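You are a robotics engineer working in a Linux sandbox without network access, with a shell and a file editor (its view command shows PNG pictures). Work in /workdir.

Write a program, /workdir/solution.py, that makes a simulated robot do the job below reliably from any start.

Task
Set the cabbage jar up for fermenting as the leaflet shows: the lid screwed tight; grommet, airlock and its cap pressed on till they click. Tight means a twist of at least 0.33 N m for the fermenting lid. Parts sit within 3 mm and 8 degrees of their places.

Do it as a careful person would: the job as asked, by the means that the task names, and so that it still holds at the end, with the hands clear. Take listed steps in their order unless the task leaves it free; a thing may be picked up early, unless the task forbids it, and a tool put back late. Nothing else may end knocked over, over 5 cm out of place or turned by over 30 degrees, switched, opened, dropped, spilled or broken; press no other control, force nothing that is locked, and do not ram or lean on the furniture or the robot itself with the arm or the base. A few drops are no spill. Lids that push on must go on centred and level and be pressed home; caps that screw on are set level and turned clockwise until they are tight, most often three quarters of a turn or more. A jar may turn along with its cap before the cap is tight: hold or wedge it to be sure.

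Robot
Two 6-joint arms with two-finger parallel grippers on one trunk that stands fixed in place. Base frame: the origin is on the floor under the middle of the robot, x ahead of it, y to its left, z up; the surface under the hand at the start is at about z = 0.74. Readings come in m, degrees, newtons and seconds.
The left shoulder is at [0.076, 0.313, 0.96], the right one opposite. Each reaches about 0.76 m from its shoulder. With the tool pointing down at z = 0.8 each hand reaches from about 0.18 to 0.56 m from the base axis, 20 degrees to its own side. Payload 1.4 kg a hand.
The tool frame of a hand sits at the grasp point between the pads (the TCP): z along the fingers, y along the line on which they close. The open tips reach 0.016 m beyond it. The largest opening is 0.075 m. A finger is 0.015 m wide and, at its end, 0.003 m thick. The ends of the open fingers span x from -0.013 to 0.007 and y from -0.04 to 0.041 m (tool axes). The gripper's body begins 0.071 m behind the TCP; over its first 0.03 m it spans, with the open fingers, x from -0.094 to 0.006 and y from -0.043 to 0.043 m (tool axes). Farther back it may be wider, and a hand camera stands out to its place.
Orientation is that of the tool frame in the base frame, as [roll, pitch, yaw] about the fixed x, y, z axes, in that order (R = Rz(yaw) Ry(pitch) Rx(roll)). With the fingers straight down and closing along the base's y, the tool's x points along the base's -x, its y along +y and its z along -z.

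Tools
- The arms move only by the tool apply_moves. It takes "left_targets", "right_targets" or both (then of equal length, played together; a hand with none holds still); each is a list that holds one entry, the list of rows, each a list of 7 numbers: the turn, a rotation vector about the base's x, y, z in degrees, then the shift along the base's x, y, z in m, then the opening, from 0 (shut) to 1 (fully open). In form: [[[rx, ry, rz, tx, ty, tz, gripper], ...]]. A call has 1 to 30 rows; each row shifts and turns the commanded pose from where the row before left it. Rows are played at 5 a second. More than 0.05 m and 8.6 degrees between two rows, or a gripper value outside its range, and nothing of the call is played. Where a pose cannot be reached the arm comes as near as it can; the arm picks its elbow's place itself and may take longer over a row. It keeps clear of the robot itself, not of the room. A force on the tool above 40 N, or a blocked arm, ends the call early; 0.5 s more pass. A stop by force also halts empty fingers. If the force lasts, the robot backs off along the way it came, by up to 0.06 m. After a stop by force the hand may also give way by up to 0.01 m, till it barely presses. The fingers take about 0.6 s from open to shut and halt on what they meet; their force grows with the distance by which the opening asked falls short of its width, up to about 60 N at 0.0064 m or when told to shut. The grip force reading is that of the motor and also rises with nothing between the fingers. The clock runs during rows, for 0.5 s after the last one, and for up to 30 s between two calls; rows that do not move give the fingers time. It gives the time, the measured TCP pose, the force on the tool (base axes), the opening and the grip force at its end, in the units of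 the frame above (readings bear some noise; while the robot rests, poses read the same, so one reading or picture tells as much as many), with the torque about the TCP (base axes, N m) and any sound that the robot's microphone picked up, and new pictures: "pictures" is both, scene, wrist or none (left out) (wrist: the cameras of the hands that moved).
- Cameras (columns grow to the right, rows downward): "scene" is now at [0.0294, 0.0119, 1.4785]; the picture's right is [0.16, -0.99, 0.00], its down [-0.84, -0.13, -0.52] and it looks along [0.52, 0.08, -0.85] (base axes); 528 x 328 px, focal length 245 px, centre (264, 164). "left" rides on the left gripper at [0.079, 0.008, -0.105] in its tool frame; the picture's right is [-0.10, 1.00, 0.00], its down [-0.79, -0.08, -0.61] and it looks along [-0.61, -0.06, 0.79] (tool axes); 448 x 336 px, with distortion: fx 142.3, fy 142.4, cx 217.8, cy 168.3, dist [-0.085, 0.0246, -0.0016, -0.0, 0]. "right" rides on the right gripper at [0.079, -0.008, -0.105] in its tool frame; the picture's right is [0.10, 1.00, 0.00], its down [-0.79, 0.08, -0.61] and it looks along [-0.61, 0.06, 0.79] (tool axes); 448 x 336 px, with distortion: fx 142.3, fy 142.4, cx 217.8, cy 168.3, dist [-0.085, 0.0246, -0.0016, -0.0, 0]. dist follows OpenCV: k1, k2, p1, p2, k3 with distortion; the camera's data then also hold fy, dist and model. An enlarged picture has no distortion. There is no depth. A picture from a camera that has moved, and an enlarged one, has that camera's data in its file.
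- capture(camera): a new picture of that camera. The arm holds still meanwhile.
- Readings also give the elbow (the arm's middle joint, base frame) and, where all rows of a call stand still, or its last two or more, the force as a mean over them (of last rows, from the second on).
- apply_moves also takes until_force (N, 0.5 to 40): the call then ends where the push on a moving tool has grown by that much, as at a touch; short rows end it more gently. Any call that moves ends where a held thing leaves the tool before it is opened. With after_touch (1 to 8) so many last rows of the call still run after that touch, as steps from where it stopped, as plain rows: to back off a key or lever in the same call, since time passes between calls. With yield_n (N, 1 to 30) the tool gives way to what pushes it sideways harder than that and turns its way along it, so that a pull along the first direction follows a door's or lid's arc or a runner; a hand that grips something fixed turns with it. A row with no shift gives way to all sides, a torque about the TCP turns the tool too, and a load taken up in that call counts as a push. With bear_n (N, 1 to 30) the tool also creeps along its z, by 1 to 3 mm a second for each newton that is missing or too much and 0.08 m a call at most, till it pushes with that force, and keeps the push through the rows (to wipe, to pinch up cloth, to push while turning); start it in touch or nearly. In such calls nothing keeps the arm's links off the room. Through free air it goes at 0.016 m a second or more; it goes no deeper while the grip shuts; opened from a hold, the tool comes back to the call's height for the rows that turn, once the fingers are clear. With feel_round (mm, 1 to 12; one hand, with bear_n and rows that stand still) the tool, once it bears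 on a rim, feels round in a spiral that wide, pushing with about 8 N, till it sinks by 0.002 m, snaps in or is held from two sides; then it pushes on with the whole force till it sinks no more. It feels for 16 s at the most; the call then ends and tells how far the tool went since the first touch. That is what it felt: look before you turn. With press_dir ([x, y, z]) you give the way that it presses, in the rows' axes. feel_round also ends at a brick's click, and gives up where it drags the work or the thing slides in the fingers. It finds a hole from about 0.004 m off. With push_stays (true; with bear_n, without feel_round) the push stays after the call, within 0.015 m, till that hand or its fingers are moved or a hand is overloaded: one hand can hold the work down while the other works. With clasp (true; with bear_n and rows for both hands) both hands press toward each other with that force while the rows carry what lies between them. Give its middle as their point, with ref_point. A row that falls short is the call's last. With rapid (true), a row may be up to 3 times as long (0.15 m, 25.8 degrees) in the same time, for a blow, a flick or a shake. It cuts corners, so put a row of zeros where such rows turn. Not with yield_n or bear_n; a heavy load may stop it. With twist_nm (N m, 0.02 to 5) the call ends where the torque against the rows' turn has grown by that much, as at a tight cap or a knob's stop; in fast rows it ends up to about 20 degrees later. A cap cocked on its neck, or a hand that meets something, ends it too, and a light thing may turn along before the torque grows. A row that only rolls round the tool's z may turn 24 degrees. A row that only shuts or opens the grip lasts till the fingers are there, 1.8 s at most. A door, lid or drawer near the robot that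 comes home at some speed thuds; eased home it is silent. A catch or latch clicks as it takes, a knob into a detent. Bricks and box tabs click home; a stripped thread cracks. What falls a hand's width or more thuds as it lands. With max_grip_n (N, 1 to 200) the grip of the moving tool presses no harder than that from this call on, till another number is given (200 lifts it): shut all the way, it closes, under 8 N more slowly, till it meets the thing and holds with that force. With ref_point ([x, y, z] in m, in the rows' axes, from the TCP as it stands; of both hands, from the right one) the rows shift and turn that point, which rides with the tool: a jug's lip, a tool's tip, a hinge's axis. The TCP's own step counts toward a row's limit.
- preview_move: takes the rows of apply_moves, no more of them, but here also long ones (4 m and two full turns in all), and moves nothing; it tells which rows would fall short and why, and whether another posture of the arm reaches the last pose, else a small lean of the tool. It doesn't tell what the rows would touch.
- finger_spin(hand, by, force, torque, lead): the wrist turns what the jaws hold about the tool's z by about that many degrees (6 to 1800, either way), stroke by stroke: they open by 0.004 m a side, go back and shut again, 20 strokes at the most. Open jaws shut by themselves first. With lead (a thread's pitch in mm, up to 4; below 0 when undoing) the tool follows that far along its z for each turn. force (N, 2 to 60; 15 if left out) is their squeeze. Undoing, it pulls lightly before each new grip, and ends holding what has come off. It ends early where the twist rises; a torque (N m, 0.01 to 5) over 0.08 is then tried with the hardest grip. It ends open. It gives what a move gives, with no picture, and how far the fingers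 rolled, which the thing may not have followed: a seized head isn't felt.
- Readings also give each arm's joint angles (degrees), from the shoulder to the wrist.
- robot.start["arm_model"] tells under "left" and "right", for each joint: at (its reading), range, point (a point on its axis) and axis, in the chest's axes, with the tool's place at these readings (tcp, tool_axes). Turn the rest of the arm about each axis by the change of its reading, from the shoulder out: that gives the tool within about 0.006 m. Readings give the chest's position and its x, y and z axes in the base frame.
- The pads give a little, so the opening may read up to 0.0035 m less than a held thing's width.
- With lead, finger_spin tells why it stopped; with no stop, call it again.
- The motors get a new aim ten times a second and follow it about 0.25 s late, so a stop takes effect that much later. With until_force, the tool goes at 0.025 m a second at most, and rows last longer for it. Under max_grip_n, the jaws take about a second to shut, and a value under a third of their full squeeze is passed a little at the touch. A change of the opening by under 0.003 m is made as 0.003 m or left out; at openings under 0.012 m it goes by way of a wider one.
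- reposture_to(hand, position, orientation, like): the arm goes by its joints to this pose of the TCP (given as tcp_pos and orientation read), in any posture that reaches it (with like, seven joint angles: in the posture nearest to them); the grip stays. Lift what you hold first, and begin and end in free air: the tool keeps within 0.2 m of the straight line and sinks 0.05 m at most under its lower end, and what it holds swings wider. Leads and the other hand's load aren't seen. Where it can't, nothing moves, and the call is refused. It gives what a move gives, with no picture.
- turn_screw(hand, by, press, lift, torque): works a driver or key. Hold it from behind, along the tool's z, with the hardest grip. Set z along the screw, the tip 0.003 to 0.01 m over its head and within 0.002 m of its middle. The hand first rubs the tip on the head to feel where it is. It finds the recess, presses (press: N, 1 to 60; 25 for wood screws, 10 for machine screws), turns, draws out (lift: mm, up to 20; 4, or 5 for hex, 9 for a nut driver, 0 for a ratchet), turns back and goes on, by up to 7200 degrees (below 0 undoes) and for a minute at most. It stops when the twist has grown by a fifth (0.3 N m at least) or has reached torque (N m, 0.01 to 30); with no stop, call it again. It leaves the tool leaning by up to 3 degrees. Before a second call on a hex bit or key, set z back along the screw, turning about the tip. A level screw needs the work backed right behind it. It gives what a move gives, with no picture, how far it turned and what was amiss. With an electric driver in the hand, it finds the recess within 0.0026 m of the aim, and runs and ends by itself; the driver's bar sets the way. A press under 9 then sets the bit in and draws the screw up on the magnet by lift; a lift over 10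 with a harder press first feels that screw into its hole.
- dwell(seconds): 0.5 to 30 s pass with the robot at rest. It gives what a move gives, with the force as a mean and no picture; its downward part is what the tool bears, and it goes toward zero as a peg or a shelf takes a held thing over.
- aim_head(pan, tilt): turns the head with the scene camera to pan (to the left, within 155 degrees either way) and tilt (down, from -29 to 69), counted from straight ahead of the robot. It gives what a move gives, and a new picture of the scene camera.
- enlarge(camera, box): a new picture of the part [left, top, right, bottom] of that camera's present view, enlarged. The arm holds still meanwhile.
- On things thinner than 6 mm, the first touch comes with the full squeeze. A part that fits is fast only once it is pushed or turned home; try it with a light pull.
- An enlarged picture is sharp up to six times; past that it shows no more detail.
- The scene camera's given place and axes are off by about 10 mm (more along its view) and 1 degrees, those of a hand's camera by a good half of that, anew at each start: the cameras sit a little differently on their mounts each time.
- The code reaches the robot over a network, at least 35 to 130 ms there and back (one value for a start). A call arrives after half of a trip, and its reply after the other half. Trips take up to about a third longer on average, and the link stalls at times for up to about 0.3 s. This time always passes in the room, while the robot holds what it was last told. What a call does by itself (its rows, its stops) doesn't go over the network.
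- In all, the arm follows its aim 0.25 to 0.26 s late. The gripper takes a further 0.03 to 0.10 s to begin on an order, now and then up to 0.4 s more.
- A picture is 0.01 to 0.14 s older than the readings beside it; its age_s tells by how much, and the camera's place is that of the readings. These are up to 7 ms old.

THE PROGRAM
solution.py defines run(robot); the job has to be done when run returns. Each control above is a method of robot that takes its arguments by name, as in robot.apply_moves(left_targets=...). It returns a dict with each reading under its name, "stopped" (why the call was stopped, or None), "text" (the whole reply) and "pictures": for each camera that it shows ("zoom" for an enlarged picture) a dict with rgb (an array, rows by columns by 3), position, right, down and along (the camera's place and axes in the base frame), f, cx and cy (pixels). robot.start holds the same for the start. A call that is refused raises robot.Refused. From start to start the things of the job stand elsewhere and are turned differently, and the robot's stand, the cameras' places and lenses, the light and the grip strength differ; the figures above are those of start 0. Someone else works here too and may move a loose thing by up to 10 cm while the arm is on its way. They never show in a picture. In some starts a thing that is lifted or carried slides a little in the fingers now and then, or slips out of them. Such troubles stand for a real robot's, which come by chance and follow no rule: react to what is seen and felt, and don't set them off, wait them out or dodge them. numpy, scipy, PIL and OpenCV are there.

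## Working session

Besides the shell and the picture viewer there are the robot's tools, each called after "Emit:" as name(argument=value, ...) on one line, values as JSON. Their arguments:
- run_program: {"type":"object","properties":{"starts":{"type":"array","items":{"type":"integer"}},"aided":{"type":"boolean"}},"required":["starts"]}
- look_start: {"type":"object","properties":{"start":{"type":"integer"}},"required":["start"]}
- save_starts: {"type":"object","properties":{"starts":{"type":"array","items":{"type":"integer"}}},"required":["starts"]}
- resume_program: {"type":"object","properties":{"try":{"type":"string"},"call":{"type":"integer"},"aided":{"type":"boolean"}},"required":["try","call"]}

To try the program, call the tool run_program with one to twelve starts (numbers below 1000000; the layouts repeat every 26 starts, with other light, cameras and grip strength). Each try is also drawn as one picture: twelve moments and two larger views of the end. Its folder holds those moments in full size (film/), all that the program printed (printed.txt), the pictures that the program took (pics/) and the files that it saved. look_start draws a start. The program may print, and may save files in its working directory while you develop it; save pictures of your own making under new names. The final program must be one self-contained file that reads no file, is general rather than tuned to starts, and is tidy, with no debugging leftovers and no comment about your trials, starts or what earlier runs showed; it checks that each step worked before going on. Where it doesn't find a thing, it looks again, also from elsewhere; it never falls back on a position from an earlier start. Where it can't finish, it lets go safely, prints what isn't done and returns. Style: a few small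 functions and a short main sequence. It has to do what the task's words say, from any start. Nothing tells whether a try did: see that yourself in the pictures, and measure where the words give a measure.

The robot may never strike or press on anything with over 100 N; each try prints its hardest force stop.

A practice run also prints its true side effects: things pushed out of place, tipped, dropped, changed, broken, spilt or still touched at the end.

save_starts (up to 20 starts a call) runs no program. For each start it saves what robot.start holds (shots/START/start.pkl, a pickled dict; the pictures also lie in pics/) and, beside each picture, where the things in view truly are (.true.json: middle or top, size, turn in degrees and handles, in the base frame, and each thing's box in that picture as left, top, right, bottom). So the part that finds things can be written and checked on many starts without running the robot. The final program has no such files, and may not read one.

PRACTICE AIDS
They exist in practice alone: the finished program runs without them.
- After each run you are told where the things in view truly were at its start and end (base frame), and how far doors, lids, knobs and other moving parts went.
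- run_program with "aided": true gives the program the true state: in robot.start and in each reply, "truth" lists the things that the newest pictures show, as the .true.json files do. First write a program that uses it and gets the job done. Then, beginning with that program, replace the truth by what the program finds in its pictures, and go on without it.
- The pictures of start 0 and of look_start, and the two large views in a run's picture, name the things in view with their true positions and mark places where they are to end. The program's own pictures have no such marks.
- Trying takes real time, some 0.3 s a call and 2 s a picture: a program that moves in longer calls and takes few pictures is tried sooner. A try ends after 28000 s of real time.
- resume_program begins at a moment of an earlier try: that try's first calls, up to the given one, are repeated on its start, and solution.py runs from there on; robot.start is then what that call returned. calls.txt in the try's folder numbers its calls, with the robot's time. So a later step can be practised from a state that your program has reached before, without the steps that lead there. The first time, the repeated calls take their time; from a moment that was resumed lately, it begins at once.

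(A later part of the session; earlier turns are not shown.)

```bash
cd /workdir && cat geo.py parts.py vis.py
```

```text
"""Sets the cabbage jar up for fermenting, in the order of the leaflet."""
from dataclasses import dataclass
from functools import lru_cache

import cv2
import numpy as np
from numpy.linalg import inv, norm, solve
from scipy.spatial.transform import Rotation

MM = 0.001
DEG = np.pi / 180
UP = np.array([0.0, 0.0, 1.0])
TABLE = 0.74
BOARD = TABLE + 8 * MM
RANDOM = np.random.default_rng(0)


class Setback(Exception):
    """A step did not work out and may be tried afresh."""


# ---------------------------------------------------------------- geometry

def unit(v):
    return v / (norm(v, axis=-1, keepdims=True) + 1e-12)


def pose(shift=(0, 0, 0), turn=(0, 0, 0)):
    """4 x 4 poses from shifts and rotation vectors."""
    shift, turn = np.broadcast_arrays(np.array(shift, float), np.array(turn, float))
    T = np.zeros(shift.shape[:-1] + (4, 4))
    T[..., :3, :3] = Rotation.from_rotvec(np.array(turn).reshape(-1, 3)).as_matrix().reshape(T[..., :3, :3].shape)
    T[..., :3, 3], T[..., 3, 3] = shift, 1
    return T


def twist(A, B):
    """Shift and turn, in base axes, that take pose A to pose B."""
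    R = B[..., :3, :3] @ A[..., :3, :3].swapaxes(-1, -2)
    turn = Rotation.from_matrix(R.reshape(-1, 3, 3)).as_rotvec().reshape(R.shape[:-1])
    return np.concatenate([B[..., :3, 3] - A[..., :3, 3], turn], -1)


def nudged(T, change):
    result = pose(turn=change[3:]) @ T
    result[:3, 3] = T[:3, 3] + change[:3]
    return result


def lever(offset):
    """Carries a twist from one point of a body to another."""
    A = np.eye(6)
    A[:3, 3:] = np.cross(offset, np.eye(3))
    return A


def moved(T, points):
    return points @ T[..., :3, :3].swapaxes(-1, -2) + T[..., None, :3, 3]


def raised(T, height):
    return pose(UP * height) @ T


def leaning(tilt, heading):
    """Turn that leans the z axis by tilt toward heading."""
    return pose(turn=np.multiply.outer(heading, UP)) @ pose(turn=np.multiply.outer(tilt, [0, 1, 0]))


def spun_like(T, other):
    """Pose T, spun about its z axis so as to differ least from another."""
    R = T[:3, :3].T @ other[:3, :3]
    return T @ pose(turn=UP * np.arctan2(R[1, 0] - R[0, 1], R[0, 0] + R[1, 1]))


def tilt_of(T):
    return np.arccos(np.clip(T[..., 2, 2], -1, 1))


def spread(across, height, tilt):
    return np.diag([across, across, height, tilt, tilt, tilt]) ** 2


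class Shape:
    """A body of revolution, from its outline as (radius, height) in mm, anticlockwise."""
    GRID, BORDER = 0.25 * MM, 120

    def __init__(self, *outline):
        self.outline = np.array(outline) * MM
        self.radius, self.height = self.outline.max(0)
        self.middle = UP * (self.height + self.outline[:, 1].min()) / 2
        along = unit(np.roll(self.outline, -1, 0) - self.outline)
        self.normals = np.c_[along[:, 1], -along[:, 0]]
        solid = np.zeros((int(self.height / self.GRID) + 2 * self.BORDER, int(self.radius / self.GRID) + self.BORDER), np.uint8)
        cv2.fillPoly(solid, [np.round(self.outline / self.GRID + [0, self.BORDER]).astype(np.int32)], 1)
        self.field = (cv2.distanceTransform(1 - solid, cv2.DIST_L2, 5) - cv2.distanceTransform(solid, cv2.DIST_L2, 5)) * self.GRID
        angle = np.linspace(0, 2 * np.pi, 25)
        r, z = self.outline[:, :1], self.outline[:, 1:]
        self.mesh = np.stack([r * np.cos(angle), r * np.sin(angle), z + 0 * angle], -1)
        self.points = self.mesh[:, :-1:2].reshape(-1, 3)

    def distance(self, points):
        cell = np.stack([points[..., 2] / self.GRID + self.BORDER, np.hypot(points[..., 0], points[..., 1]) / self.GRID], -1)
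        inside = np.clip(cell, 0, np.array(self.field.shape) - 1)
        i = (inside + 0.5).astype(int)
        return self.field[i[..., 0], i[..., 1]] + norm(cell - inside, axis=-1) * self.GRID

    def resting(self, turn, middle, floor):
        """Pose with the given turn, over the given middle, on a level floor."""
        T = pose(middle) @ turn @ pose(-self.middle)
        return raised(T, floor - moved(T, self.points)[:, 2].min())

    def edges(self, eye, step):
        """Points, tangents and weights of the outlines and creases seen from eye."""
        reach, bearing = np.hypot(*eye[:2]), np.arctan2(eye[1], eye[0])
        rows = []
        for i, (r, z) in enumerate(self.outline):
            if r == 0:
                continue
            before, after = self.normals[i - 1], self.normals[i]
            angle = np.linspace(0, 2 * np.pi, int(max(12, 2 * np.pi * r / step)), endpoint=False)
            a, b = (n[0] * (reach * np.cos(angle - bearing) - r) + n[1] * (eye[2] - z) > 0 for n in (before, after))
            convex = before[0] * after[1] > before[1] * after[0]
            weight = np.where(a & b, 0.4 * (before @ after < 0.8), (a ^ b) & convex)
            rows.append(np.stack(np.broadcast_arrays(r, z, angle, 0, 1, 0, weight), 1)[weight > 0])
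            dr, dz = self.outline[(i + 1) % len(self.outline)] - (r, z)
            graze = (r - after[1] * (eye[2] - z) / after[0]) / reach if after[0] > 0.05 else 1
            if abs(graze) < 1:
                t = np.arange(0.5, max(1, np.hypot(dr, dz) / step)) / max(1, np.hypot(dr, dz) / step)
                rows += [np.stack(np.broadcast_arrays(r + t * dr, z + t * dz, bearing + side * np.arccos(graze), dr, 0, dz, 1), 1)
                         for side in (-1, 1)]
        r, z, angle, dr, around, dz, weight = np.vstack(rows).T
        cos, sin = np.cos(angle), np.sin(angle)
        points = np.c_[r * cos, r * sin, z]
        tangents = unit(np.c_[dr * cos - around * sin, dr * sin + around * cos, dz])
        seen = ~self.hides(points, eye)
        return points[seen], tangents[seen], weight[seen]

    def hides(self, points, eye):
        """Which points this shape hides from eye."""
        run = 0.8 * MM + 2 * np.hypot(self.radius, self.height / 2) * np.linspace(0, 1, 60)[:, None] ** 1.5
        return self.distance(points[:, None] + run * unit(eye - points)[:, None]).min(1) < -0.4 * MM

from geo import *

# ---------------------------------------------------------------- the things of the job

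@dataclass(eq=False)
class Thing:
    """A part: its look, how it is gripped, where it belongs (lengths in mm) and what is known of its pose."""
    name: str
    shape: Shape
    colour: tuple = None      # palest and deepest (red, blue) against the table's, tolerance, least and most brightness
    grip: tuple = None        # height of the pinch on its axis, width there, reach of the tips beyond, squeeze in N
    base: "Thing" = None      # what it goes onto
    seat: float = 0           # height of its foot over that of its base when it is home
    entry: float = 0          # that height where the two first meet
    release: float = 0        # that height where the fingers let go
    tilt: float = 0           # lean of the hand, in degrees, that suits the fitting best
    fussy: float = 1          # how much that lean matters
    lies: bool = False        # whether it can rest on its side
    contrast: float = 0.018   # least slope of brightness or colour that counts as one of its edges
    aside: float = 0          # distance of the pinch from its axis
    weight: float = 0         # in N
    proud: float = 0          # how far it rests over its seat till it is fastened
    leeway: float = 6         # how far from the axis it may seem to be and yet count as seated
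    core: Shape = None        # what shows the colour, if not the whole shape
    pose: np.ndarray = None
    home: bool = False

    @property
    def rest(self):
        return self.seat + self.proud


JAR = Thing("jar", Shape((0, 0), (47.5, 0), (47.5, 13), (46, 14), (46, 98), (43.7, 104.7), (39.6, 111.3), (36, 116), (31.2, 120.5), (31.2, 122.7),
                         (33.3, 123.8), (33.3, 126), (31.2, 127), (31.2, 142), (29, 142), (29, 119), (44.3, 103), (44.3, 100), (0, 100)),
            ((0.1, 0.32), (0.42, 0.52), 0.17, -1.6, 0.4), (131, 65, 8, 60), tilt=10, weight=9, leeway=30, core=Shape((0, 78), (44, 78), (44, 100), (0, 100)))
DISC = Thing("press disc", Shape((0, 0), (27.5, 0), (27.5, 2.9), (4.9, 2.9), (4.9, 36.5), (3.5, 39.2), (0, 39.2)),
             ((-0.42, 0.08), (-0.95, -0.18), 0.17, -1.5, 0.6), (33, 9.7, 6, 25), JAR, 100, 142, 100, 15, contrast=0.014, leeway=2.2)
WEIGHT = Thing("weight", Shape((5.4, 0), (24.5, 0), (25.3, 1), (25.3, 14), (23.6, 16.2), (12.8, 16.2), (12.8, 31.3), (11.4, 33), (5.4, 33)),
               ((-0.135, 0.11), (-0.1, 0.04), 0.055, -1, 0.7), (28, 25.6, 5, 35), JAR, 103, 139, 103, 15, contrast=0.014, weight=0.8, leeway=2.2)
RING = Thing("sealing ring", Shape((25.8, 0), (27.7, 0), (28.2, 4.9), (32.45, 4.9), (32.45, 7.3), (25.8, 7.3)),
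             ((0.43, 0.06), (0.7, -0.13), 0.14, -1.3, 0.6), (6, 6.6, 4.5, 10), JAR, 137.2, 142, 137.2, 10, contrast=0.03, aside=29.1, leeway=2.7)
LID = Thing("lid", Shape((34, 0), (37.35, 0), (37.35, 18), (20, 18.5), (20, 35.3), (9.3, 35.3), (9.3, 15), (34, 15)),
            ((-0.25, 0.28), (-0.2, 0.22), 0.1, -1.3, 0), (28, 40, 5, 40), JAR, 128.3, 144.4, 135, 5, weight=0.5, proud=6.7, leeway=20)
GROMMET = Thing("grommet", Shape((4.5, 0), (7.3, 0), (8.8, 2.6), (8.8, 9.8), (12.2, 9.8), (13.7, 11.4), (13.7, 20.2), (12.3, 21.9), (6, 21.9), (4.5, 20.3)),
                ((-0.2, 0.26), (-0.1, 0.15), 0.15, -3, -0.6), (17, 26.4, 5, 6), LID, 25.7, 35.3, 27.5, 0, 0.5, True, proud=1.5)
BODY = Thing("airlock body", Shape((0, 0), (3.3, 0), (4.4, 1.6), (4.4, 18.1), (8, 18.1), (8, 20.9), (18.1, 27.3), (18.1, 84), (16.5, 84), (16.5, 31), (0, 31)),
             ((-0.34, 0.33), (-0.54, 0.46), 0.09, -0.6, 1), (55, 36, 9, 20), GROMMET, 3.8, 22, 5.5, 55, 0.5, True,
             proud=1.7, core=Shape((0, 24), (18, 27), (18, 84), (0, 84)))
FLOAT = Thing("airlock float", Shape((10.4, 0), (12.15, 0), (12.15, 36), (0, 36), (0, 33.5), (10.4, 33.5)),
              ((-0.06, -0.45), (0.03, -1.6), 0.25, -1.5, 0.8), (31, 24, 4, 10), BODY, 43, 84, 60, 10, 0.2, True, 0.06, leeway=2.2)
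CAP = Thing("airlock cap", Shape((18.5, 0), (20.4, 0), (20.4, 15.8), (0, 15.8), (0, 13), (18.5, 13)),
            ((0.35, 0.19), (1.15, 0.08), 0.15, -1.6, 0.5), (9.5, 41, 5, 15), BODY, 72, 84, 76, 0, 0.5, contrast=0.03, proud=3)
THINGS = [JAR, DISC, WEIGHT, RING, LID, GROMMET, BODY, FLOAT, CAP]
MARKS = {DISC: [JAR], WEIGHT: [JAR], RING: [JAR], LID: [JAR, RING], GROMMET: [LID], BODY: [LID, GROMMET], FLOAT: [LID, BODY], CAP: [LID, BODY]}
from geo import *
from parts import *

# ---------------------------------------------------------------- pictures

def camera_pose(picture):
    axes = np.array([picture["right"], picture["down"], picture["along"]]).T
    return pose(picture["position"], Rotation.from_matrix(axes).as_rotvec())


def chroma(rgb):
    """Red and blue against green, and brightness, all as logarithms."""
    level = np.log(cv2.GaussianBlur(rgb.astype(np.float32), (0, 0), 1) + 8)
    return np.dstack([level[..., 0] - level[..., 1], level[..., 2] - level[..., 1], level.mean(2)])


def sample(image, pixels):
    pixels = pixels.astype(np.float32)
    return cv2.remap(image, pixels[..., 0], pixels[..., 1], cv2.INTER_LINEAR, borderMode=cv2.BORDER_REPLICATE)


class View:
    """A picture, with its camera's pose and the table's colour as that camera sees it."""

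    def __init__(self, picture, camera, wood):
        self.rgb, self.camera, self.f = picture["rgb"], camera, picture["f"]
        self.centre = np.array([picture["cx"], picture["cy"]]) - 0.5
        self.size = np.array(self.rgb.shape[1::-1])
        self.hidden = np.zeros(self.rgb.shape[:2], np.float32)
        fine, coarse = (cv2.GaussianBlur(self.rgb.astype(np.float32) + 25, (0, 0), blur) for blur in (0.8, 6))
        self.slopes = [slope / coarse for slope in np.gradient(fine, axis=(1, 0))]
        self.colours = chroma(self.rgb) - np.float32([*wood, 0])
        table = norm(self.colours[..., :2], axis=2) < 0.08
        self.colours[..., 2] -= np.median(self.colours[table, 2] if table.mean() > 0.05 else self.colours[..., 2])

    def pixels(self, points):
        local = (points - self.camera[:3, 3]) @ self.camera[:3, :3]
        return self.centre + self.f * local[..., :2] / np.maximum(local[..., 2:], 0.01)

    def ray(self, pixel):
        return unit(self.camera[:3, :3] @ np.r_[(pixel - self.centre) / self.f, 1])

    def point(self, pixel, height):
        ray = self.ray(pixel)
        return self.camera[:3, 3] + ray * (height - self.camera[2, 3]) / ray[2]

    def scale(self, point):
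        return self.f / ((point - self.camera[:3, 3]) @ self.camera[:3, 2])

    def shows(self, pixels, margin=4):
        return ((pixels > margin) & (pixels < self.size - margin)).all(-1)

    @lru_cache(32)
    def likeness(self, colour):
        pale, deep, tolerance, least, most = colour
        tint, light, span = self.colours[..., :2] - np.float32(pale), self.colours[..., 2], np.float32(deep) - np.float32(pale)
        off = (norm(tint - (tint @ span / (span @ span)).clip(0, 1)[..., None] * span, axis=2) / tolerance) ** 2
        return 1 / (1 + (off + ((light - light.clip(least, most)) / 0.15) ** 2) ** 3)

    def silhouette(self, shape, T):
        mask = np.zeros(self.hidden.shape, np.uint8)
        a = np.round(self.pixels(moved(T, shape.mesh))).astype(np.int32)
        b = np.roll(a, -1, 0)
        for patch in np.stack([a[:, :-1], a[:, 1:], b[:, 1:], b[:, :-1]], 2).reshape(-1, 4, 2):
            cv2.fillConvexPoly(mask, patch, 1)
        return mask

    def hide(self, mask):
        self.hidden = np.maximum(self.hidden, cv2.dilate(mask, np.ones((9, 9))))


class OutOfSight(Exception):
    pass


class Edges:
    """The edges of a shape at a pose, and those that a view shows across them within reach pixels."""

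    def __init__(self, view, thing, T, reach):
        shape, eye = thing.shape, moved(inv(T), view.camera[None, :3, 3])[0]
        points, tangents, weight = shape.edges(eye, 4 * norm(eye - shape.middle) / view.f)
        if len(points) < 12:
            raise OutOfSight
        points = moved(T, points)
        pixels = view.pixels(points)
        along = unit(view.pixels(points + 1e-4 * tangents @ T[:3, :3].T) - pixels)
        keep = view.shows(pixels) & (sample(view.hidden, pixels[None])[0] == 0)
        for other in (LID, GROMMET, BODY, CAP):
            if other.home and other is not thing:
                keep &= ~other.shape.hides(moved(inv(other.pose), points), (inv(other.pose) @ view.camera)[:3, 3])
        if keep.sum() < 12:
            raise OutOfSight
        self.points, self.pixels, along, self.weight = points[keep], pixels[keep], along[keep], weight[keep]
        across = along[:, ::-1] * [1, -1]
        local = (self.points - view.camera[:3, 3]) @ view.camera[:3, :3]
        shift = np.c_[across, -(across * local[:, :2]).sum(1) / local[:, 2]] * view.f / local[:, 2:] @ view.camera[:3, :3].T
        self.motion = np.c_[shift, np.cross(self.points - T[:3, 3], shift)]
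        self.steps = np.arange(-reach, reach + 0.1, 0.5)
        line = self.pixels[:, None] + self.steps[:, None] * across[:, None]
        dx, dy = (sum(sample(slope, line + k * along[:, None]) for k in (-1.5, 0, 1.5)) / 3 for slope in view.slopes)
        crossing, running = (((dx * d[:, None, :1] + dy * d[:, None, 1:]) ** 2).sum(2) for d in (across, along))
        before, after = np.roll(crossing, 1, 1), np.roll(crossing, -1, 1)
        power = np.maximum(crossing - 2 * running, 0) * (crossing > np.maximum(before, after))
        power[:, [0, -1]] = 0
        own = 1 if thing is JAR else np.maximum(*(sample(view.likeness(thing.colour), line + k * across[:, None]) for k in (-3, 3)))
        self.strength = power / (power + thing.contrast ** 2) * (0.35 + 0.65 * own) * (sample(view.hidden, line) == 0)
        self.offset = self.steps + 0.25 * np.clip((before - after) / np.minimum(before - 2 * crossing + after, -1e-9), -1, 1)

    def support(self, changes, blur):
        """How well the picture bears the edges out after each of these small changes of pose."""
        near = np.exp(-0.5 * ((self.steps[:, None] - self.steps) / blur) ** 2)
        table = np.sqrt(np.minimum(self.strength ** 2 @ near ** 2, 1))
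        at = np.clip(2 * (changes @ self.motion.T - self.steps[0]) + 0.5, 0, len(self.steps) - 1).astype(int)
        return table[np.arange(len(table)), at]

    def pull(self, change, blur):
        """Information matrix and gradient with which the picture's edges pull on the pose."""
        miss = self.offset - (self.motion @ change)[:, None]
        share = self.strength * np.exp(-0.5 * (miss / blur) ** 2)
        share *= (self.weight / (share.sum(1) + 0.1) / (4 * blur ** 2))[:, None]
        return self.motion.T @ (self.motion * share.sum(1)[:, None]), self.motion.T @ (share * miss).sum(1)


@dataclass
class Fit:
    pose: np.ndarray
    quality: float = 0        # share of the outline that the picture bears out
    evidence: float = 0       # for telling one pose from another
    rest: np.ndarray = None     # further change of pose that the picture alone asks for
    noise: np.ndarray = None     # covariance of the pose that the picture alone gives


def fit(view, thing, expected, doubt):
    """Fits a thing's edges to a view, near the expected pose; doubt is that pose's covariance."""
    T, firmness = expected, inv(doubt)
    middle = moved(T, thing.shape.middle[None])[0]
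    A = lever(middle - T[:3, 3])[:3]
    far = np.clip(2.5 * np.trace(A @ doubt @ A.T) ** 0.5 * view.scale(middle), 24, 80) // 1
    for reach, blur, scatter in ((far, far / 9, 1), (24, 3.5, 15 / far), (16, 2.5, 8 / far), (8, 1.5, 2 / far), (4, 1, 0)):
        try:
            edges = Edges(view, thing, T, reach)
        except OutOfSight:
            return Fit(expected)
        sofar = twist(expected, T)
        changes = RANDOM.multivariate_normal(np.zeros(6), doubt, 1500, method="cholesky") * np.linspace(0, 1.5 * scatter, 1500)[:, None] ** 0.5 * scatter ** 0.5
        cost = ((changes + sofar) @ firmness * (changes + sofar)).sum(1)
        change = changes[np.argmax(edges.support(changes, blur) @ edges.weight - 1.5 * cost)]
        for _ in range(5):
            information, gradient = edges.pull(change, blur)
            change = change + solve(information + firmness, gradient - firmness @ (sofar + change))
        T = nudged(T, change)
    support = edges.support(change[None], 1.3)[0]
    noise = inv(information + inv(spread(0.1, 0.1, 3)))
    centre = edges.points.mean(0)
    sight = centre - view.camera[:3, 3]
    floor = spread(0.3 * MM, 0.3 * MM, 0.7 * DEG) * (max(1, norm(sight) / 0.25) * (3 if thing is JAR else 1)) ** 2
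    floor[:3, :3] += np.outer(sight, sight) * 0.005 ** 2
    A = lever(T[:3, 3] - centre)
    return Fit(T, np.average(support, weights=edges.weight ** 3), (support - 0.4) @ edges.weight,
               noise @ edges.pull(change, 1)[1], noise + A @ floor @ A.T)


def rest_turns(thing):
    """The ways in which a thing may come to rest on the table."""
    tilts = {0: 1, 16: 6, **({62: 12, 78: 16, 90: 24, 102: 16} if thing.lies else {})}
    return np.concatenate([leaning(tilt * DEG, np.arange(n) * 2 * np.pi / n) for tilt, n in tilts.items()])


def search(view, thing, allowed, level=None):
    """Looks where allowed(point) holds for a thing, upright at a level or anyhow on the table; gives a list of the best fit, if any."""
    shape = thing.core or thing.shape
    floor, turns = (level, pose()[None]) if level else ((TABLE + BOARD) / 2, rest_turns(thing))
    likeness = view.likeness(thing.colour) * (1 - view.hidden)
    width = np.clip(view.scale(view.point(view.size / 2, floor + shape.middle[2])) * shape.radius, 3, 100)
    blobs = cv2.GaussianBlur(likeness, (0, 0), 0.6 * width) - 0.7 * cv2.GaussianBlur(likeness, (0, 0), 1.5 * width)
    peaks = np.argwhere((blobs == cv2.dilate(blobs, np.ones((int(width), int(width))))) & (blobs > 0.04))[:, ::-1]
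    peaks = [p for p in sorted(peaks, key=lambda p: -blobs[p[1], p[0]]) if allowed(view.point(p, floor + shape.middle[2]))]
    guesses = [guess for peak in peaks[:3] for guess in overlaps(view, thing, turns, floor, peak, int(width))]
    guesses.sort(key=lambda guess: -guess[0] - 0.1 * (tilt_of(guess[1]) < DEG))
    starts = [T for overlap, T in guesses[:16] if overlap > max(0.3, guesses[0][0] - 0.2)]
    fits = []
    for _ in range(2):
        for T in starts:
            A, ray = lever(-T[:3, :3] @ thing.shape.middle), np.r_[unit(T[:3, 3] - view.camera[:3, 3]), 0, 0, 0]
            doubt = spread(2 * MM + shape.radius / 12, 3 * MM, 7 * DEG) + np.outer(ray, ray) * (9 * MM) ** 2
            fits.append(fit(view, thing, T, A @ doubt @ A.T))
        fits.sort(key=lambda found: -found.evidence)
        starts = [found.pose for found in fits[:4]] + [found.pose @ pose(2 * shape.middle, (np.pi, 0, 0)) for found in fits[:2] if tilt_of(found.pose) > 70 * DEG]
    return fits[:1]


def overlaps(view, thing, turns, floor, peak, reach):
    """For each way of resting near a pixel, the best overlap of silhouette and colour, and its pose."""
    core, likeness = thing.core or thing.shape, view.likeness(thing.colour) * (1 - view.hidden)
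    padded, seen = (np.pad(image, reach) for image in (likeness, 1 - view.hidden))
    for turn in turns:
        height = moved(thing.shape.resting(turn, np.zeros(3), floor), core.middle[None])[0, 2]
        mask = view.silhouette(core, thing.shape.resting(turn, view.point(peak, height), floor))
        rim = cv2.dilate(mask, np.ones((reach // 3 * 2 + 1,) * 2))
        x, y, w, h = cv2.boundingRect(rim)
        inside, around, area = (cv2.matchTemplate(image[y:y + h + 2 * reach, x:x + w + 2 * reach],
                                                  part[y:y + h, x:x + w].astype(np.float32), cv2.TM_CCORR)
                                for image, part in ((padded, mask), (padded, rim - mask), (seen, mask)))
        _, overlap, _, shift = cv2.minMaxLoc(inside / (np.maximum(area, 0.7 * mask.sum()) + 1.5 * around))
        yield overlap, thing.shape.resting(turn, view.point(peak + shift - reach, height), floor)
```

```bash
cd /workdir && cat arm.py bench.py
```

```text
from geo import *
from vis import *

# ---------------------------------------------------------------- the arms

TIP = 16 * MM
FULL_GAP = 75 * MM
DOWN = pose(turn=(0, np.pi, 0))
FINGER = np.array([(0, -5, 5, 2.5), (4, -9, 6, 3), (8, -13, 6.5, 3.3), (14, -19, 7, 4.5), (20, -25, 7, 6.5), (27, -31, 7, 9.5),
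                   (35, -39, 7, 13), (43, -47, 7, 17), (52, -65, 7, 21), (60, -90, 7, 24), (75, -94, 7, 25)]) * MM


def block(xs, ys, zs):
    return np.stack(np.meshgrid(xs, ys, zs), -1).reshape(-1, 3)


HOUSING = MM * np.vstack([block(np.linspace(-94, 6, 5), (-45, 0, 45), (-60, -100)), block((-78, -44, -10), (-34, 0, 34), (-140, -185, -240)),
                          *(block(x, (-32, 0, 32), z) for x, z in ((59, -120), (79, -105), (99, -90), (114, -110), (74, -140)))])


def finger_points(gap, side):
    """Points on a finger, in the tool frame; a row of FINGER is height over the tip, back, front and thickness."""
    return np.vstack([block(np.linspace(back, front, 2 + int((front - back) / 0.012)), side * (gap / 2 + np.array([0, thick])), TIP - height)
                      for height, back, front, thick in FINGER])


def hand_points(gap):
    return np.vstack([finger_points(gap, -1), finger_points(gap, 1), HOUSING])


class Arm:
    """One arm. Poses are true ones: error holds what is known of its joint offsets, sag and tool mounting."""
    JOINTS = [0, 1, 3, 4, 5, 6]
    PLAY = np.array([0.35, 1.35, 1.1, 1.2, 1.15, 0.85]) * DEG
    STIFFNESS = np.array([80, 90, 90, 20, 10, 10])
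    DOUBT = np.r_[np.array([1, 1.5, 1.5, 3, 2.5, 3, 0, 2, 2, 2, 0, 0]) * DEG, [1.5 * MM] * 3, [0.7 * DEG] * 3]

    def __init__(self, robot, side):
        start, self.robot, self.side = robot.start, robot, side
        model = start["arm_model"][side]
        chest = pose(start["chest position"], Rotation.from_matrix(np.transpose(start["chest axes"])).as_rotvec())
        self.zero, self.limits = (np.radians(model[key])[self.JOINTS] for key in ("at", "range"))
        self.axes = unit(np.array(model["axis"])[self.JOINTS] @ chest[:3, :3].T)
        self.pivots = moved(chest, np.array(model["point"])[self.JOINTS])
        self.screws = np.zeros((6, 4, 4))
        self.screws[:, :3, :3] = np.cross(np.eye(3), self.axes[:, None])
        self.screws[:, :3, 3] = np.cross(self.pivots, self.axes)
        self.end = chest @ pose(model["tcp"], Rotation.from_matrix(np.transpose(model["tool_axes"])).as_rotvec())
        self.error, self.play, self.opening = np.zeros(18), np.outer((-1, 1), self.PLAY), FULL_GAP
        self.clicked = self.pushing = False
        self.read(start)
        self.command = self.q.copy()
        self.lens = start["pictures"][side]
        self.mount = inv(self.reading) @ camera_pose(self.lens)
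        self.wood, self.last_look = (0, 0), self.q
        self.held = self.in_hand = None

    def chain(self, q):
        """Tool poses and Jacobians for joint angles, by the maker's model."""
        T, axes, pivots = np.broadcast_to(np.eye(4), q.shape[:-1] + (4, 4)), [], []
        for i, screw in enumerate(self.screws):
            axes.append(T[..., :3, :3] @ self.axes[i])
            pivots.append(T[..., :3, :3] @ self.pivots[i] + T[..., :3, 3])
            angle = (q[..., i] - self.zero[i])[..., None, None]
            T = T @ (np.eye(4) + np.sin(angle) * screw + (1 - np.cos(angle)) * (screw @ screw))
        T, axes, pivots = T @ self.end, np.stack(axes, -1), np.stack(pivots, -1)
        return T, np.concatenate([np.cross(axes, T[..., :3, 3:] - pivots, axis=-2), axes], -2)

    def slack(self, q):
        return self.error[:6] + self.error[6:12] * self.chain(q)[1][..., 2, :]

    def tool(self, q=None):
        q = self.q if q is None else q
        return self.chain(q + self.slack(q))[0] @ pose(self.error[12:15], self.error[15:])

    def camera(self):
        return self.tool() @ self.mount

    def held_pose(self):
        return self.tool() @ self.in_hand

    def sensitivity(self, point):
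        """How a point that rides with the tool shifts and turns with each entry of error."""
        T, J = self.tool(), self.chain(self.q + self.slack(self.q))[1]
        return lever(point - T[:3, 3]) @ np.c_[J, J * J[2], np.kron(np.eye(2), T[:3, :3])]

    def joints(self, T, near=None):
        """Joint readings for true tool poses, and their margin to the limits (negative: out of reach)."""
        T = T @ inv(pose(self.error[12:15], self.error[15:]))
        q = np.array(np.broadcast_to(np.array([0, 40, 95, 30, 90, 0]) * DEG if near is None else near, T.shape[:-2] + (6,)))
        if near is None:
            away = T[..., :3, 3] - self.pivots[0]
            q[..., 0] = np.arctan2(away[..., 1], away[..., 0])
            q[..., 5] = twist(self.chain(q)[0], T)[..., 5] * -1
        weights = np.array([1, 1, 1, 0.2, 0.2, 0.2])
        for _ in range(18):
            now, J = self.chain(q)
            miss, J = twist(now, T) * weights, J * weights[:, None]
            step = solve(J.swapaxes(-1, -2) @ J + 3e-5 * np.eye(6), J.swapaxes(-1, -2) @ miss[..., None])[..., 0]
            q += step / np.maximum(1, abs(step).max(-1, keepdims=True) / 0.4)
            q[..., 2] = np.maximum(q[..., 2], 10 * DEG)
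        q[..., 5] = (q[..., 5] + np.pi) % (2 * np.pi) - np.pi
        q -= self.slack(q - self.slack(q))
        margin = np.minimum(q - self.limits[:, 0] - [0, 0, 22 * DEG, 0, 0, 0], self.limits[:, 1] - q).min(-1) - 4 * DEG
        return q, np.where(norm(miss, axis=-1) < 0.3 * MM, margin, -1)

    def read(self, reply):
        """Takes the readings over; the finely read tool pose sharpens the joint angles."""
        self.reply, self.gap = reply, reply[self.side + "_width"]
        self.clicked |= any(sound in reply["text"].partition("heard:")[2] for sound in ("snap", "click"))
        turn = Rotation.from_euler("xyz", reply[self.side + "_orientation"], degrees=True)
        self.reading = pose(reply[self.side + "_tcp_pos"], turn.as_rotvec())
        q = np.radians(reply[self.side + "_joint angles"])[self.JOINTS]
        T, J = self.chain(q)
        weights = np.array([10, 10, 10, 1, 1, 1])
        self.q = q + np.linalg.lstsq(np.vstack([J * weights[:, None], np.eye(6)]), np.r_[twist(T, self.reading) * weights, np.zeros(6)])[0]

    def send(self, commands, step=0.035, rest=0, **options):
        """Plays joint commands as rows; tells whether they all ran."""
        way = [self.command]
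        for command in commands:
            change = twist(*self.chain(np.array([way[-1], command]))[0])
            count = 1 + int(max(norm(change[:3]) / step, norm(change[3:]) / (7 * DEG), abs(command - way[-1]).max() / (7 * DEG)))
            way += list(np.linspace(way[-1], command, count + 1)[1:])
        poses = self.chain(np.array(way + way[-1:] * rest))[0]
        changes = twist(poses[:-1], poses[1:])
        rows = np.c_[changes[:, 3:] / DEG, changes[:, :3], np.full(len(changes), min(1, self.opening / FULL_GAP))].tolist()
        self.command = way[-1]
        for first in range(0, len(rows), 30):
            self.read(self.robot.apply_moves(**{self.side + "_targets": [rows[first:first + 30]]}, pictures="none", **options))
            if self.reply["stopped"]:
                self.stop = self.reply["stopped"]
                self.reset()
                return False
        return True

    def reset(self):
        """Commands the arm to where it stands, which ends any push."""
        self.command = self.q.copy()
        try:
            self.read(self.robot.reposture_to(hand=self.side, position=self.reply[self.side + "_tcp_pos"], orientation=self.reply[self.side + "_orientation"],
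                                              like=self.reply[self.side + "_joint angles"]))
        except self.robot.Refused:
            pass

    def give(self, q, force):
        """How far the joints yield when the tool exerts a force."""
        return force @ self.chain(q)[1][:3] / self.STIFFNESS

    def follow(self, path, push=0, **options):
        """Moves through joint angles, leading each joint by its play; push is a force to bear down with."""
        start, last, way, commands = self.q, self.q.copy(), np.zeros(6), []
        force, (low, high) = UP * ((self.held.weight if self.held else 0) - push), self.play
        idle = (low + high) / 2 if push or self.pushing else np.clip(self.command - self.q - self.give(self.q, force), low, high)
        for q in path:
            going = abs(q - last) > (0.06 + 0.03 * push) * DEG
            way[going], last[going] = np.sign(q - last)[going], q[going]
            commands.append(q + np.choose(way.astype(int) + 1, [low, idle, high]) + self.give(q, force))
        self.pushing = push > 0
        if not self.send(commands, **options):
            raise Setback(self.stop)
        if not push:
            self.learn_play(way * (abs(self.q - start) > 0.25 * DEG), self.command - self.q - self.give(self.q, force))

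    def learn_play(self, way, lag):
        """Learns how far each joint lags behind its command, going down and going up."""
        for side, sign in enumerate((-1, 1)):
            miss = lag - self.play[side]
            miss *= (way == sign) | (miss * sign > 0)
            self.play[side] += 0.8 * miss
            self.play[1 - side] += 0.3 * miss
        middle, half = self.play.mean(0).clip(-3 * DEG, 3 * DEG), np.clip((self.play[1] - self.play[0]) / 2, 0.3 * self.PLAY, 2 * self.PLAY)
        self.play = np.array([middle - half, middle + half])

    def line(self, T, step=0.01, **options):
        """Moves the tool straight to a pose."""
        start = self.tool()
        change = twist(start, T)
        count = 1 + int(max(norm(change[:3]) / step, norm(change[3:]) / (5 * DEG)))
        path, margin = self.joints(np.array([nudged(start, change * (i + 1) / count) for i in range(count)]), self.q)
        if margin.min() < -3 * DEG:
            raise Setback("a pose is out of reach")
        self.follow(path, **options)

    def rise(self, height):
        """Lifts the tool by height, or as far as the arm reaches."""
        path, margin = self.joints(np.array([raised(self.tool(), h) for h in np.linspace(0, height, 6)]), self.q)
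        self.follow(path[:max(1, np.cumprod(margin > -3 * DEG).sum())])

    def settle(self, T, tolerance=0.6 * MM, point=np.zeros(3)):
        """Corrects, by as few joints as will do, till a point of the tool is where pose T has it."""
        for _ in range(6):
            carry = lever(T[:3, :3] @ point)
            miss = carry @ twist(self.tool(), T)
            if norm(miss[:3]) < tolerance and norm(miss[3:]) < 1.5 * DEG:
                break
            weights, free = np.array([1, 1, 0.6, 0.04, 0.04, 0.02]), np.ones(6, bool)
            for _ in range(3):
                J = weights[:, None] * (carry @ self.chain(self.q)[1]) * free
                step = solve(J.T @ J + np.diag([0.1, 0.05, 0.05, 0.01, 0.01, 0.01]) ** 2, J.T @ (weights * miss))
                free &= abs(step) > 0.07 * DEG
            if not free.any():
                break
            self.follow([self.q + step * free])

    def drag(self, shift):
        """Shifts the tool, which bears on something, by a few mm, pulling harder till it has followed."""
        start, step = self.tool()[:3, 3], solve(self.chain(self.q)[1], np.r_[unit(shift) * 1.3 * MM, 0, 0, 0])
        for _ in range(14):
            if (self.tool()[:3, 3] - start) @ unit(shift) > norm(shift) - 0.3 * MM or not self.send([self.command + step]):
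                break

    def bear(self, force, rows=5, **options):
        """Bears down with a force for a while."""
        if self.send([], rest=rows, bear_n=force, press_dir=[0, 0, -1], **options):
            self.reset()

    def fingers(self, gap, squeeze=200):
        self.opening = gap
        self.send([], rest=6, max_grip_n=squeeze)


class Head:
    """The scene camera; error holds what is known of its true place."""
    DOUBT = np.r_[[12 * MM] * 3, [1.2 * DEG] * 3]
    side = "scene"

    def __init__(self):
        self.error, self.wood, self.lens = np.zeros(6), (0, 0), None

    def camera(self):
        return nudged(camera_pose(self.lens), self.error)

    def sensitivity(self, point):
        return lever(point - self.camera()[:3, 3])

from geo import *
from parts import *
from vis import *
from arm import *

# ---------------------------------------------------------------- what is known of the work place

WHITE = ((-0.21, 0.26), (-0.23, 0.28), 0.17, 0.1, 2)
BOARD_SIZES = np.array([(0.21, 0.15), (0.21, 0.17)])
LEAFLET_SIZE, LEAFLET_LEAN = (0.04, 0.43), 34 * DEG
HOLDERS = [((-61, 36), Shape((0, 0), (15, 0), (15, 10), (0, 10))), ((20, 36), Shape((0, 0), (5, 0), (5, 12), (0, 12))),
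           ((58, -36), Shape((0, 0), (11, 0), (11, 19), (0, 19)))]
WIDE = spread(0.05, 0.05, 30 * DEG)
CLEAR_FIT, PLAIN_FIT = 0.5, 0.85
WORK_SPOT = np.array([0.26, -0.01, TABLE])


def box_distance(points, middle, half):
    out = abs(points - middle) - half
    return norm(np.maximum(out, 0), axis=-1) + np.minimum(out.max(-1), 0)


class Bench:
    """Both arms, the head and all things, tied together by one Kalman filter."""

    def __init__(self, robot):
        self.robot, self.arms, self.head = robot, [Arm(robot, "left"), Arm(robot, "right")], Head()
        self.eyes = [*self.arms, self.head]
        doubts = [eye.DOUBT for eye in self.eyes] + [np.ones(6)] * len(THINGS)
        ends = np.cumsum([len(doubt) for doubt in doubts])
        self.slot = {owner: slice(end - len(doubt), end) for owner, doubt, end in zip(self.eyes + THINGS, doubts, ends)}
        self.doubt = np.diag(np.concatenate(doubts) ** 2)
        self.map_fittings()

    def believe(self, thing, T, doubt):
        slot = self.slot[thing]
        self.doubt[slot], self.doubt[:, slot] = 0, 0
        self.doubt[slot, slot], thing.pose = doubt, T
        restack()

    def stand_jar(self, under, doubt):
        """Takes the jar to stand under a pose."""
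        self.believe(JAR, pose(np.r_[under[:2, 3], TABLE]), spread(doubt, 0.3 * MM, 0.1 * DEG))

    def loosen(self, thing, doubt):
        self.doubt[self.slot[thing], self.slot[thing]] += doubt

    def relation(self, eye, thing):
        """How a thing's pose, as an eye sees it, changes with the filter's state; what is home moves with the jar."""
        H, owner = np.zeros((6, len(self.doubt))), JAR if thing.home else thing
        H[:, self.slot[owner]], H[:, self.slot[eye]] = lever(thing.pose[:3, 3] - owner.pose[:3, 3]), -eye.sensitivity(thing.pose[:3, 3])
        return H

    def update(self, H, miss, noise):
        gain = solve(H @ self.doubt @ H.T + noise, H @ self.doubt).T
        keep = np.eye(len(gain)) - gain @ H
        self.doubt = keep @ self.doubt @ keep.T + gain @ noise @ gain.T
        for eye in self.eyes:
            eye.error = eye.error + gain[self.slot[eye]] @ miss
        for thing in THINGS:
            if thing.pose is not None:
                thing.pose = nudged(thing.pose, gain[self.slot[thing]] @ miss)
        restack()

    def absorb(self, eye, view, thing, found):
        """Takes a fit in; a thing that is not where it was thought to be has been moved."""
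        for afresh in (thing.pose is None, True):
            if afresh and (thing is JAR or thing.home):
                self.stand_jar(found.pose, 0.05)
            elif afresh:
                self.believe(thing, found.pose, WIDE)
            H, miss = self.relation(eye, thing), twist(thing.pose, spun_like(found.pose, thing.pose)) + found.rest
            if afresh or miss @ solve(H @ self.doubt @ H.T + found.noise, miss) < 40:
                break
        self.update(H, miss, found.noise)
        if not (thing.home or thing in (JAR, RING)):
            points = moved(thing.pose, thing.shape.points)
            gap = (points[:, 2] - self.floor(points)).min()
            if abs(gap) < 10 * MM:
                self.update(np.eye(len(self.doubt))[self.slot[thing]][2:3], np.array([-gap]), np.eye(1) * (2 * MM) ** 2)
        view.camera = eye.camera()

    def look(self, eye, point, size):
        """An enlarged view, size high, of a point."""
        lens, (x, y, z) = eye.lens, moved(inv(eye.camera()), point[None])[0]
        frame = np.array(lens["rgb"].shape[1::-1])
        half = frame * np.clip(size * lens["f"] / z / frame[1], 1 / 6, 1) / 2
        middle = np.clip([lens["cx"] + lens["f"] * x / z, lens["cy"] + lens["f"] * y / z], half, frame - half)
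        box = np.round(np.r_[middle - half, middle + half]).astype(int).tolist()
        view = View(self.robot.enlarge(camera=eye.side, box=box)["pictures"]["zoom"], eye.camera(), eye.wood)
        if eye is not self.head:
            for side in (-1, 1):
                outline = cv2.convexHull(view.pixels(moved(eye.tool(), finger_points(eye.gap, side))).astype(np.int32))
                view.hide(cv2.fillConvexPoly(np.zeros(view.hidden.shape, np.uint8), outline, 1))
            joints = np.arange(6) + self.slot[eye].start
            self.doubt[joints, joints] += (0.12 * DEG) ** 2 * min(1, abs(eye.q - eye.last_look).max())
            eye.last_look = eye.q
        return view

    def refit(self, eye, view, thing):
        H = self.relation(eye, thing)
        return fit(view, thing, thing.pose, H @ self.doubt @ H.T + spread(1 * MM, 1 * MM, 1 * DEG))

    def track(self, eye, view, thing):
        """Follows a thing that is about where it is thought to be; tells whether the view bears it out."""
        found = self.refit(eye, view, thing)
        if found.quality > clear_fit(thing):
            self.absorb(eye, view, thing, found)
            return True

    def find(self, eye, views, thing):
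        """Looks for a thing where it is thought to be and, unless it is plainly there, all over some views."""
        for view in views:
            view.camera = eye.camera()
        fits = [] if thing.pose is None else [(self.refit(eye, view, thing), view, 1.1) for view in views]
        if not any(found.quality > PLAIN_FIT and view.shows(view.pixels(middle_of(thing)), 30) for found, view, _ in fits):
            fits += [(found, view, 1) for view in views for found in search(view, thing, self.on_table, level_of(thing))]
        fits = [(found, view, favour) for found, view, favour in fits if found.quality > clear_fit(thing)]
        if fits:
            found, view, _ = max(fits, key=lambda entry: entry[0].evidence * entry[2])
            self.absorb(eye, view, thing, found)
            return True

    def on_table(self, point):
        before_leaflet = point[0] < self.leaflet[0] + 0.02 or abs(point[1] - self.leaflet[1]) > LEAFLET_SIZE[1] / 2 + 0.02
        return before_leaflet and 0.17 < point[0] < 0.75 and -0.36 < point[1] < 0.52

    def map_fittings(self):
        """Aims the head and finds the table's colour, the two boards and the foot of the leaflet."""
        head = self.head
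        head.lens = self.robot.aim_head(pan=5, tilt=58)["pictures"]["scene"]
        grid = np.stack(np.meshgrid(np.arange(0.2, 0.8, 0.002), np.arange(-0.35, 0.55, 0.002), [BOARD], indexing="ij"), -1)[:, :, 0]
        pixels = View(head.lens, head.camera(), (0, 0)).pixels(grid)
        head.wood = np.median(sample(chroma(head.lens["rgb"]), pixels[:75, 100:-100]), (0, 1))[:2]
        white = sample(View(head.lens, head.camera(), head.wood).likeness(WHITE), pixels)

        def sheet(size, zone):
            cells = np.round(np.array(size)[::-1] / 0.002).astype(int) | 1
            inside, around = (cv2.boxFilter(white, -1, tuple(cells + extra), normalize=False) for extra in (0, 10))
            return grid[zone][(2 * inside - around)[zone].argmax()][:2]

        x, y = grid[..., 0], grid[..., 1]
        self.boards = [sheet(size, (x < 0.56) & (abs(y - side) < 0.15)) for size, side in zip(BOARD_SIZES, (-0.1, 0.25))]
        back = self.boards[0][0] + BOARD_SIZES[0, 0] / 2
        self.leaflet = sheet(LEAFLET_SIZE, (x > back + 0.02) & (x < back + 0.08)) - (LEAFLET_SIZE[0] / 2, 0)

    def floor(self, points):
        on_board = [(abs(points[:, :2] - middle) < size / 2 - 4 * MM).all(1) for middle, size in zip(self.boards, BOARD_SIZES)]
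        return np.where(np.any(on_board, 0), BOARD, TABLE)

    def distances(self, points, supposed):
        """Distance of points from each obstacle in turn; supposed gives things another pose, or none."""
        yield np.min([points[..., 2] - TABLE] + [box_distance(points, np.r_[middle, TABLE], np.r_[size / 2, BOARD - TABLE])
                                                 for middle, size in zip(self.boards, BOARD_SIZES)], 0)
        yield box_distance(moved(inv(pose(np.r_[self.leaflet, TABLE], (0, LEAFLET_LEAN, 0))), points), (0.05, 0, 0.15), (0.05, LEAFLET_SIZE[1] / 2, 0.15))
        for offset, shape in HOLDERS:
            yield shape.distance(points - np.r_[self.boards[0] + np.array(offset) * MM, BOARD])
        for thing in THINGS:
            if (T := supposed.get(thing, thing.pose)) is not None:
                yield thing.shape.distance(moved(inv(T), points))

    def crowding(self, T, points, comfort, supposed):
        """Cost of having points, carried by poses T, near obstacles; 1 at a touch and steep beyond."""
        leeway = 0.04 * np.maximum(norm(points - UP * TIP, axis=1) - 0.02, 0)
        gaps = np.array([(distance - leeway).min(-1) for distance in self.distances(moved(T, points), supposed)])
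        return (np.maximum(1 - gaps / comfort, 0) ** 2 + np.maximum(-gaps, 0) / (0.3 * MM)).sum(0)


def seat_pose(thing, height):
    """Pose of a thing with its foot so many mm over that of its base."""
    return pose(WORK_SPOT + UP * height * MM) if thing is JAR else thing.base.pose @ pose(UP * height * MM)


def middle_of(thing):
    return moved(thing.pose, thing.shape.middle[None])[0]


def on_jar(thing):
    return thing.pose is not None and thing.pose[2, 3] > TABLE + 0.08


def level_of(thing):
    """The height of a thing's foot, if it is the jar or sits on it."""
    return TABLE if thing is JAR else thing.pose[2, 3] if on_jar(thing) else None


def restack():
    for thing in THINGS[1:]:
        if thing.home:
            thing.pose = seat_pose(thing, thing.seat)


def clear_fit(thing):
    """The quality at which a fit counts; what is behind glass shows faintly."""
    return CLEAR_FIT * (0.7 if on_jar(thing) and thing in (DISC, WEIGHT, FLOAT) else 1)
```

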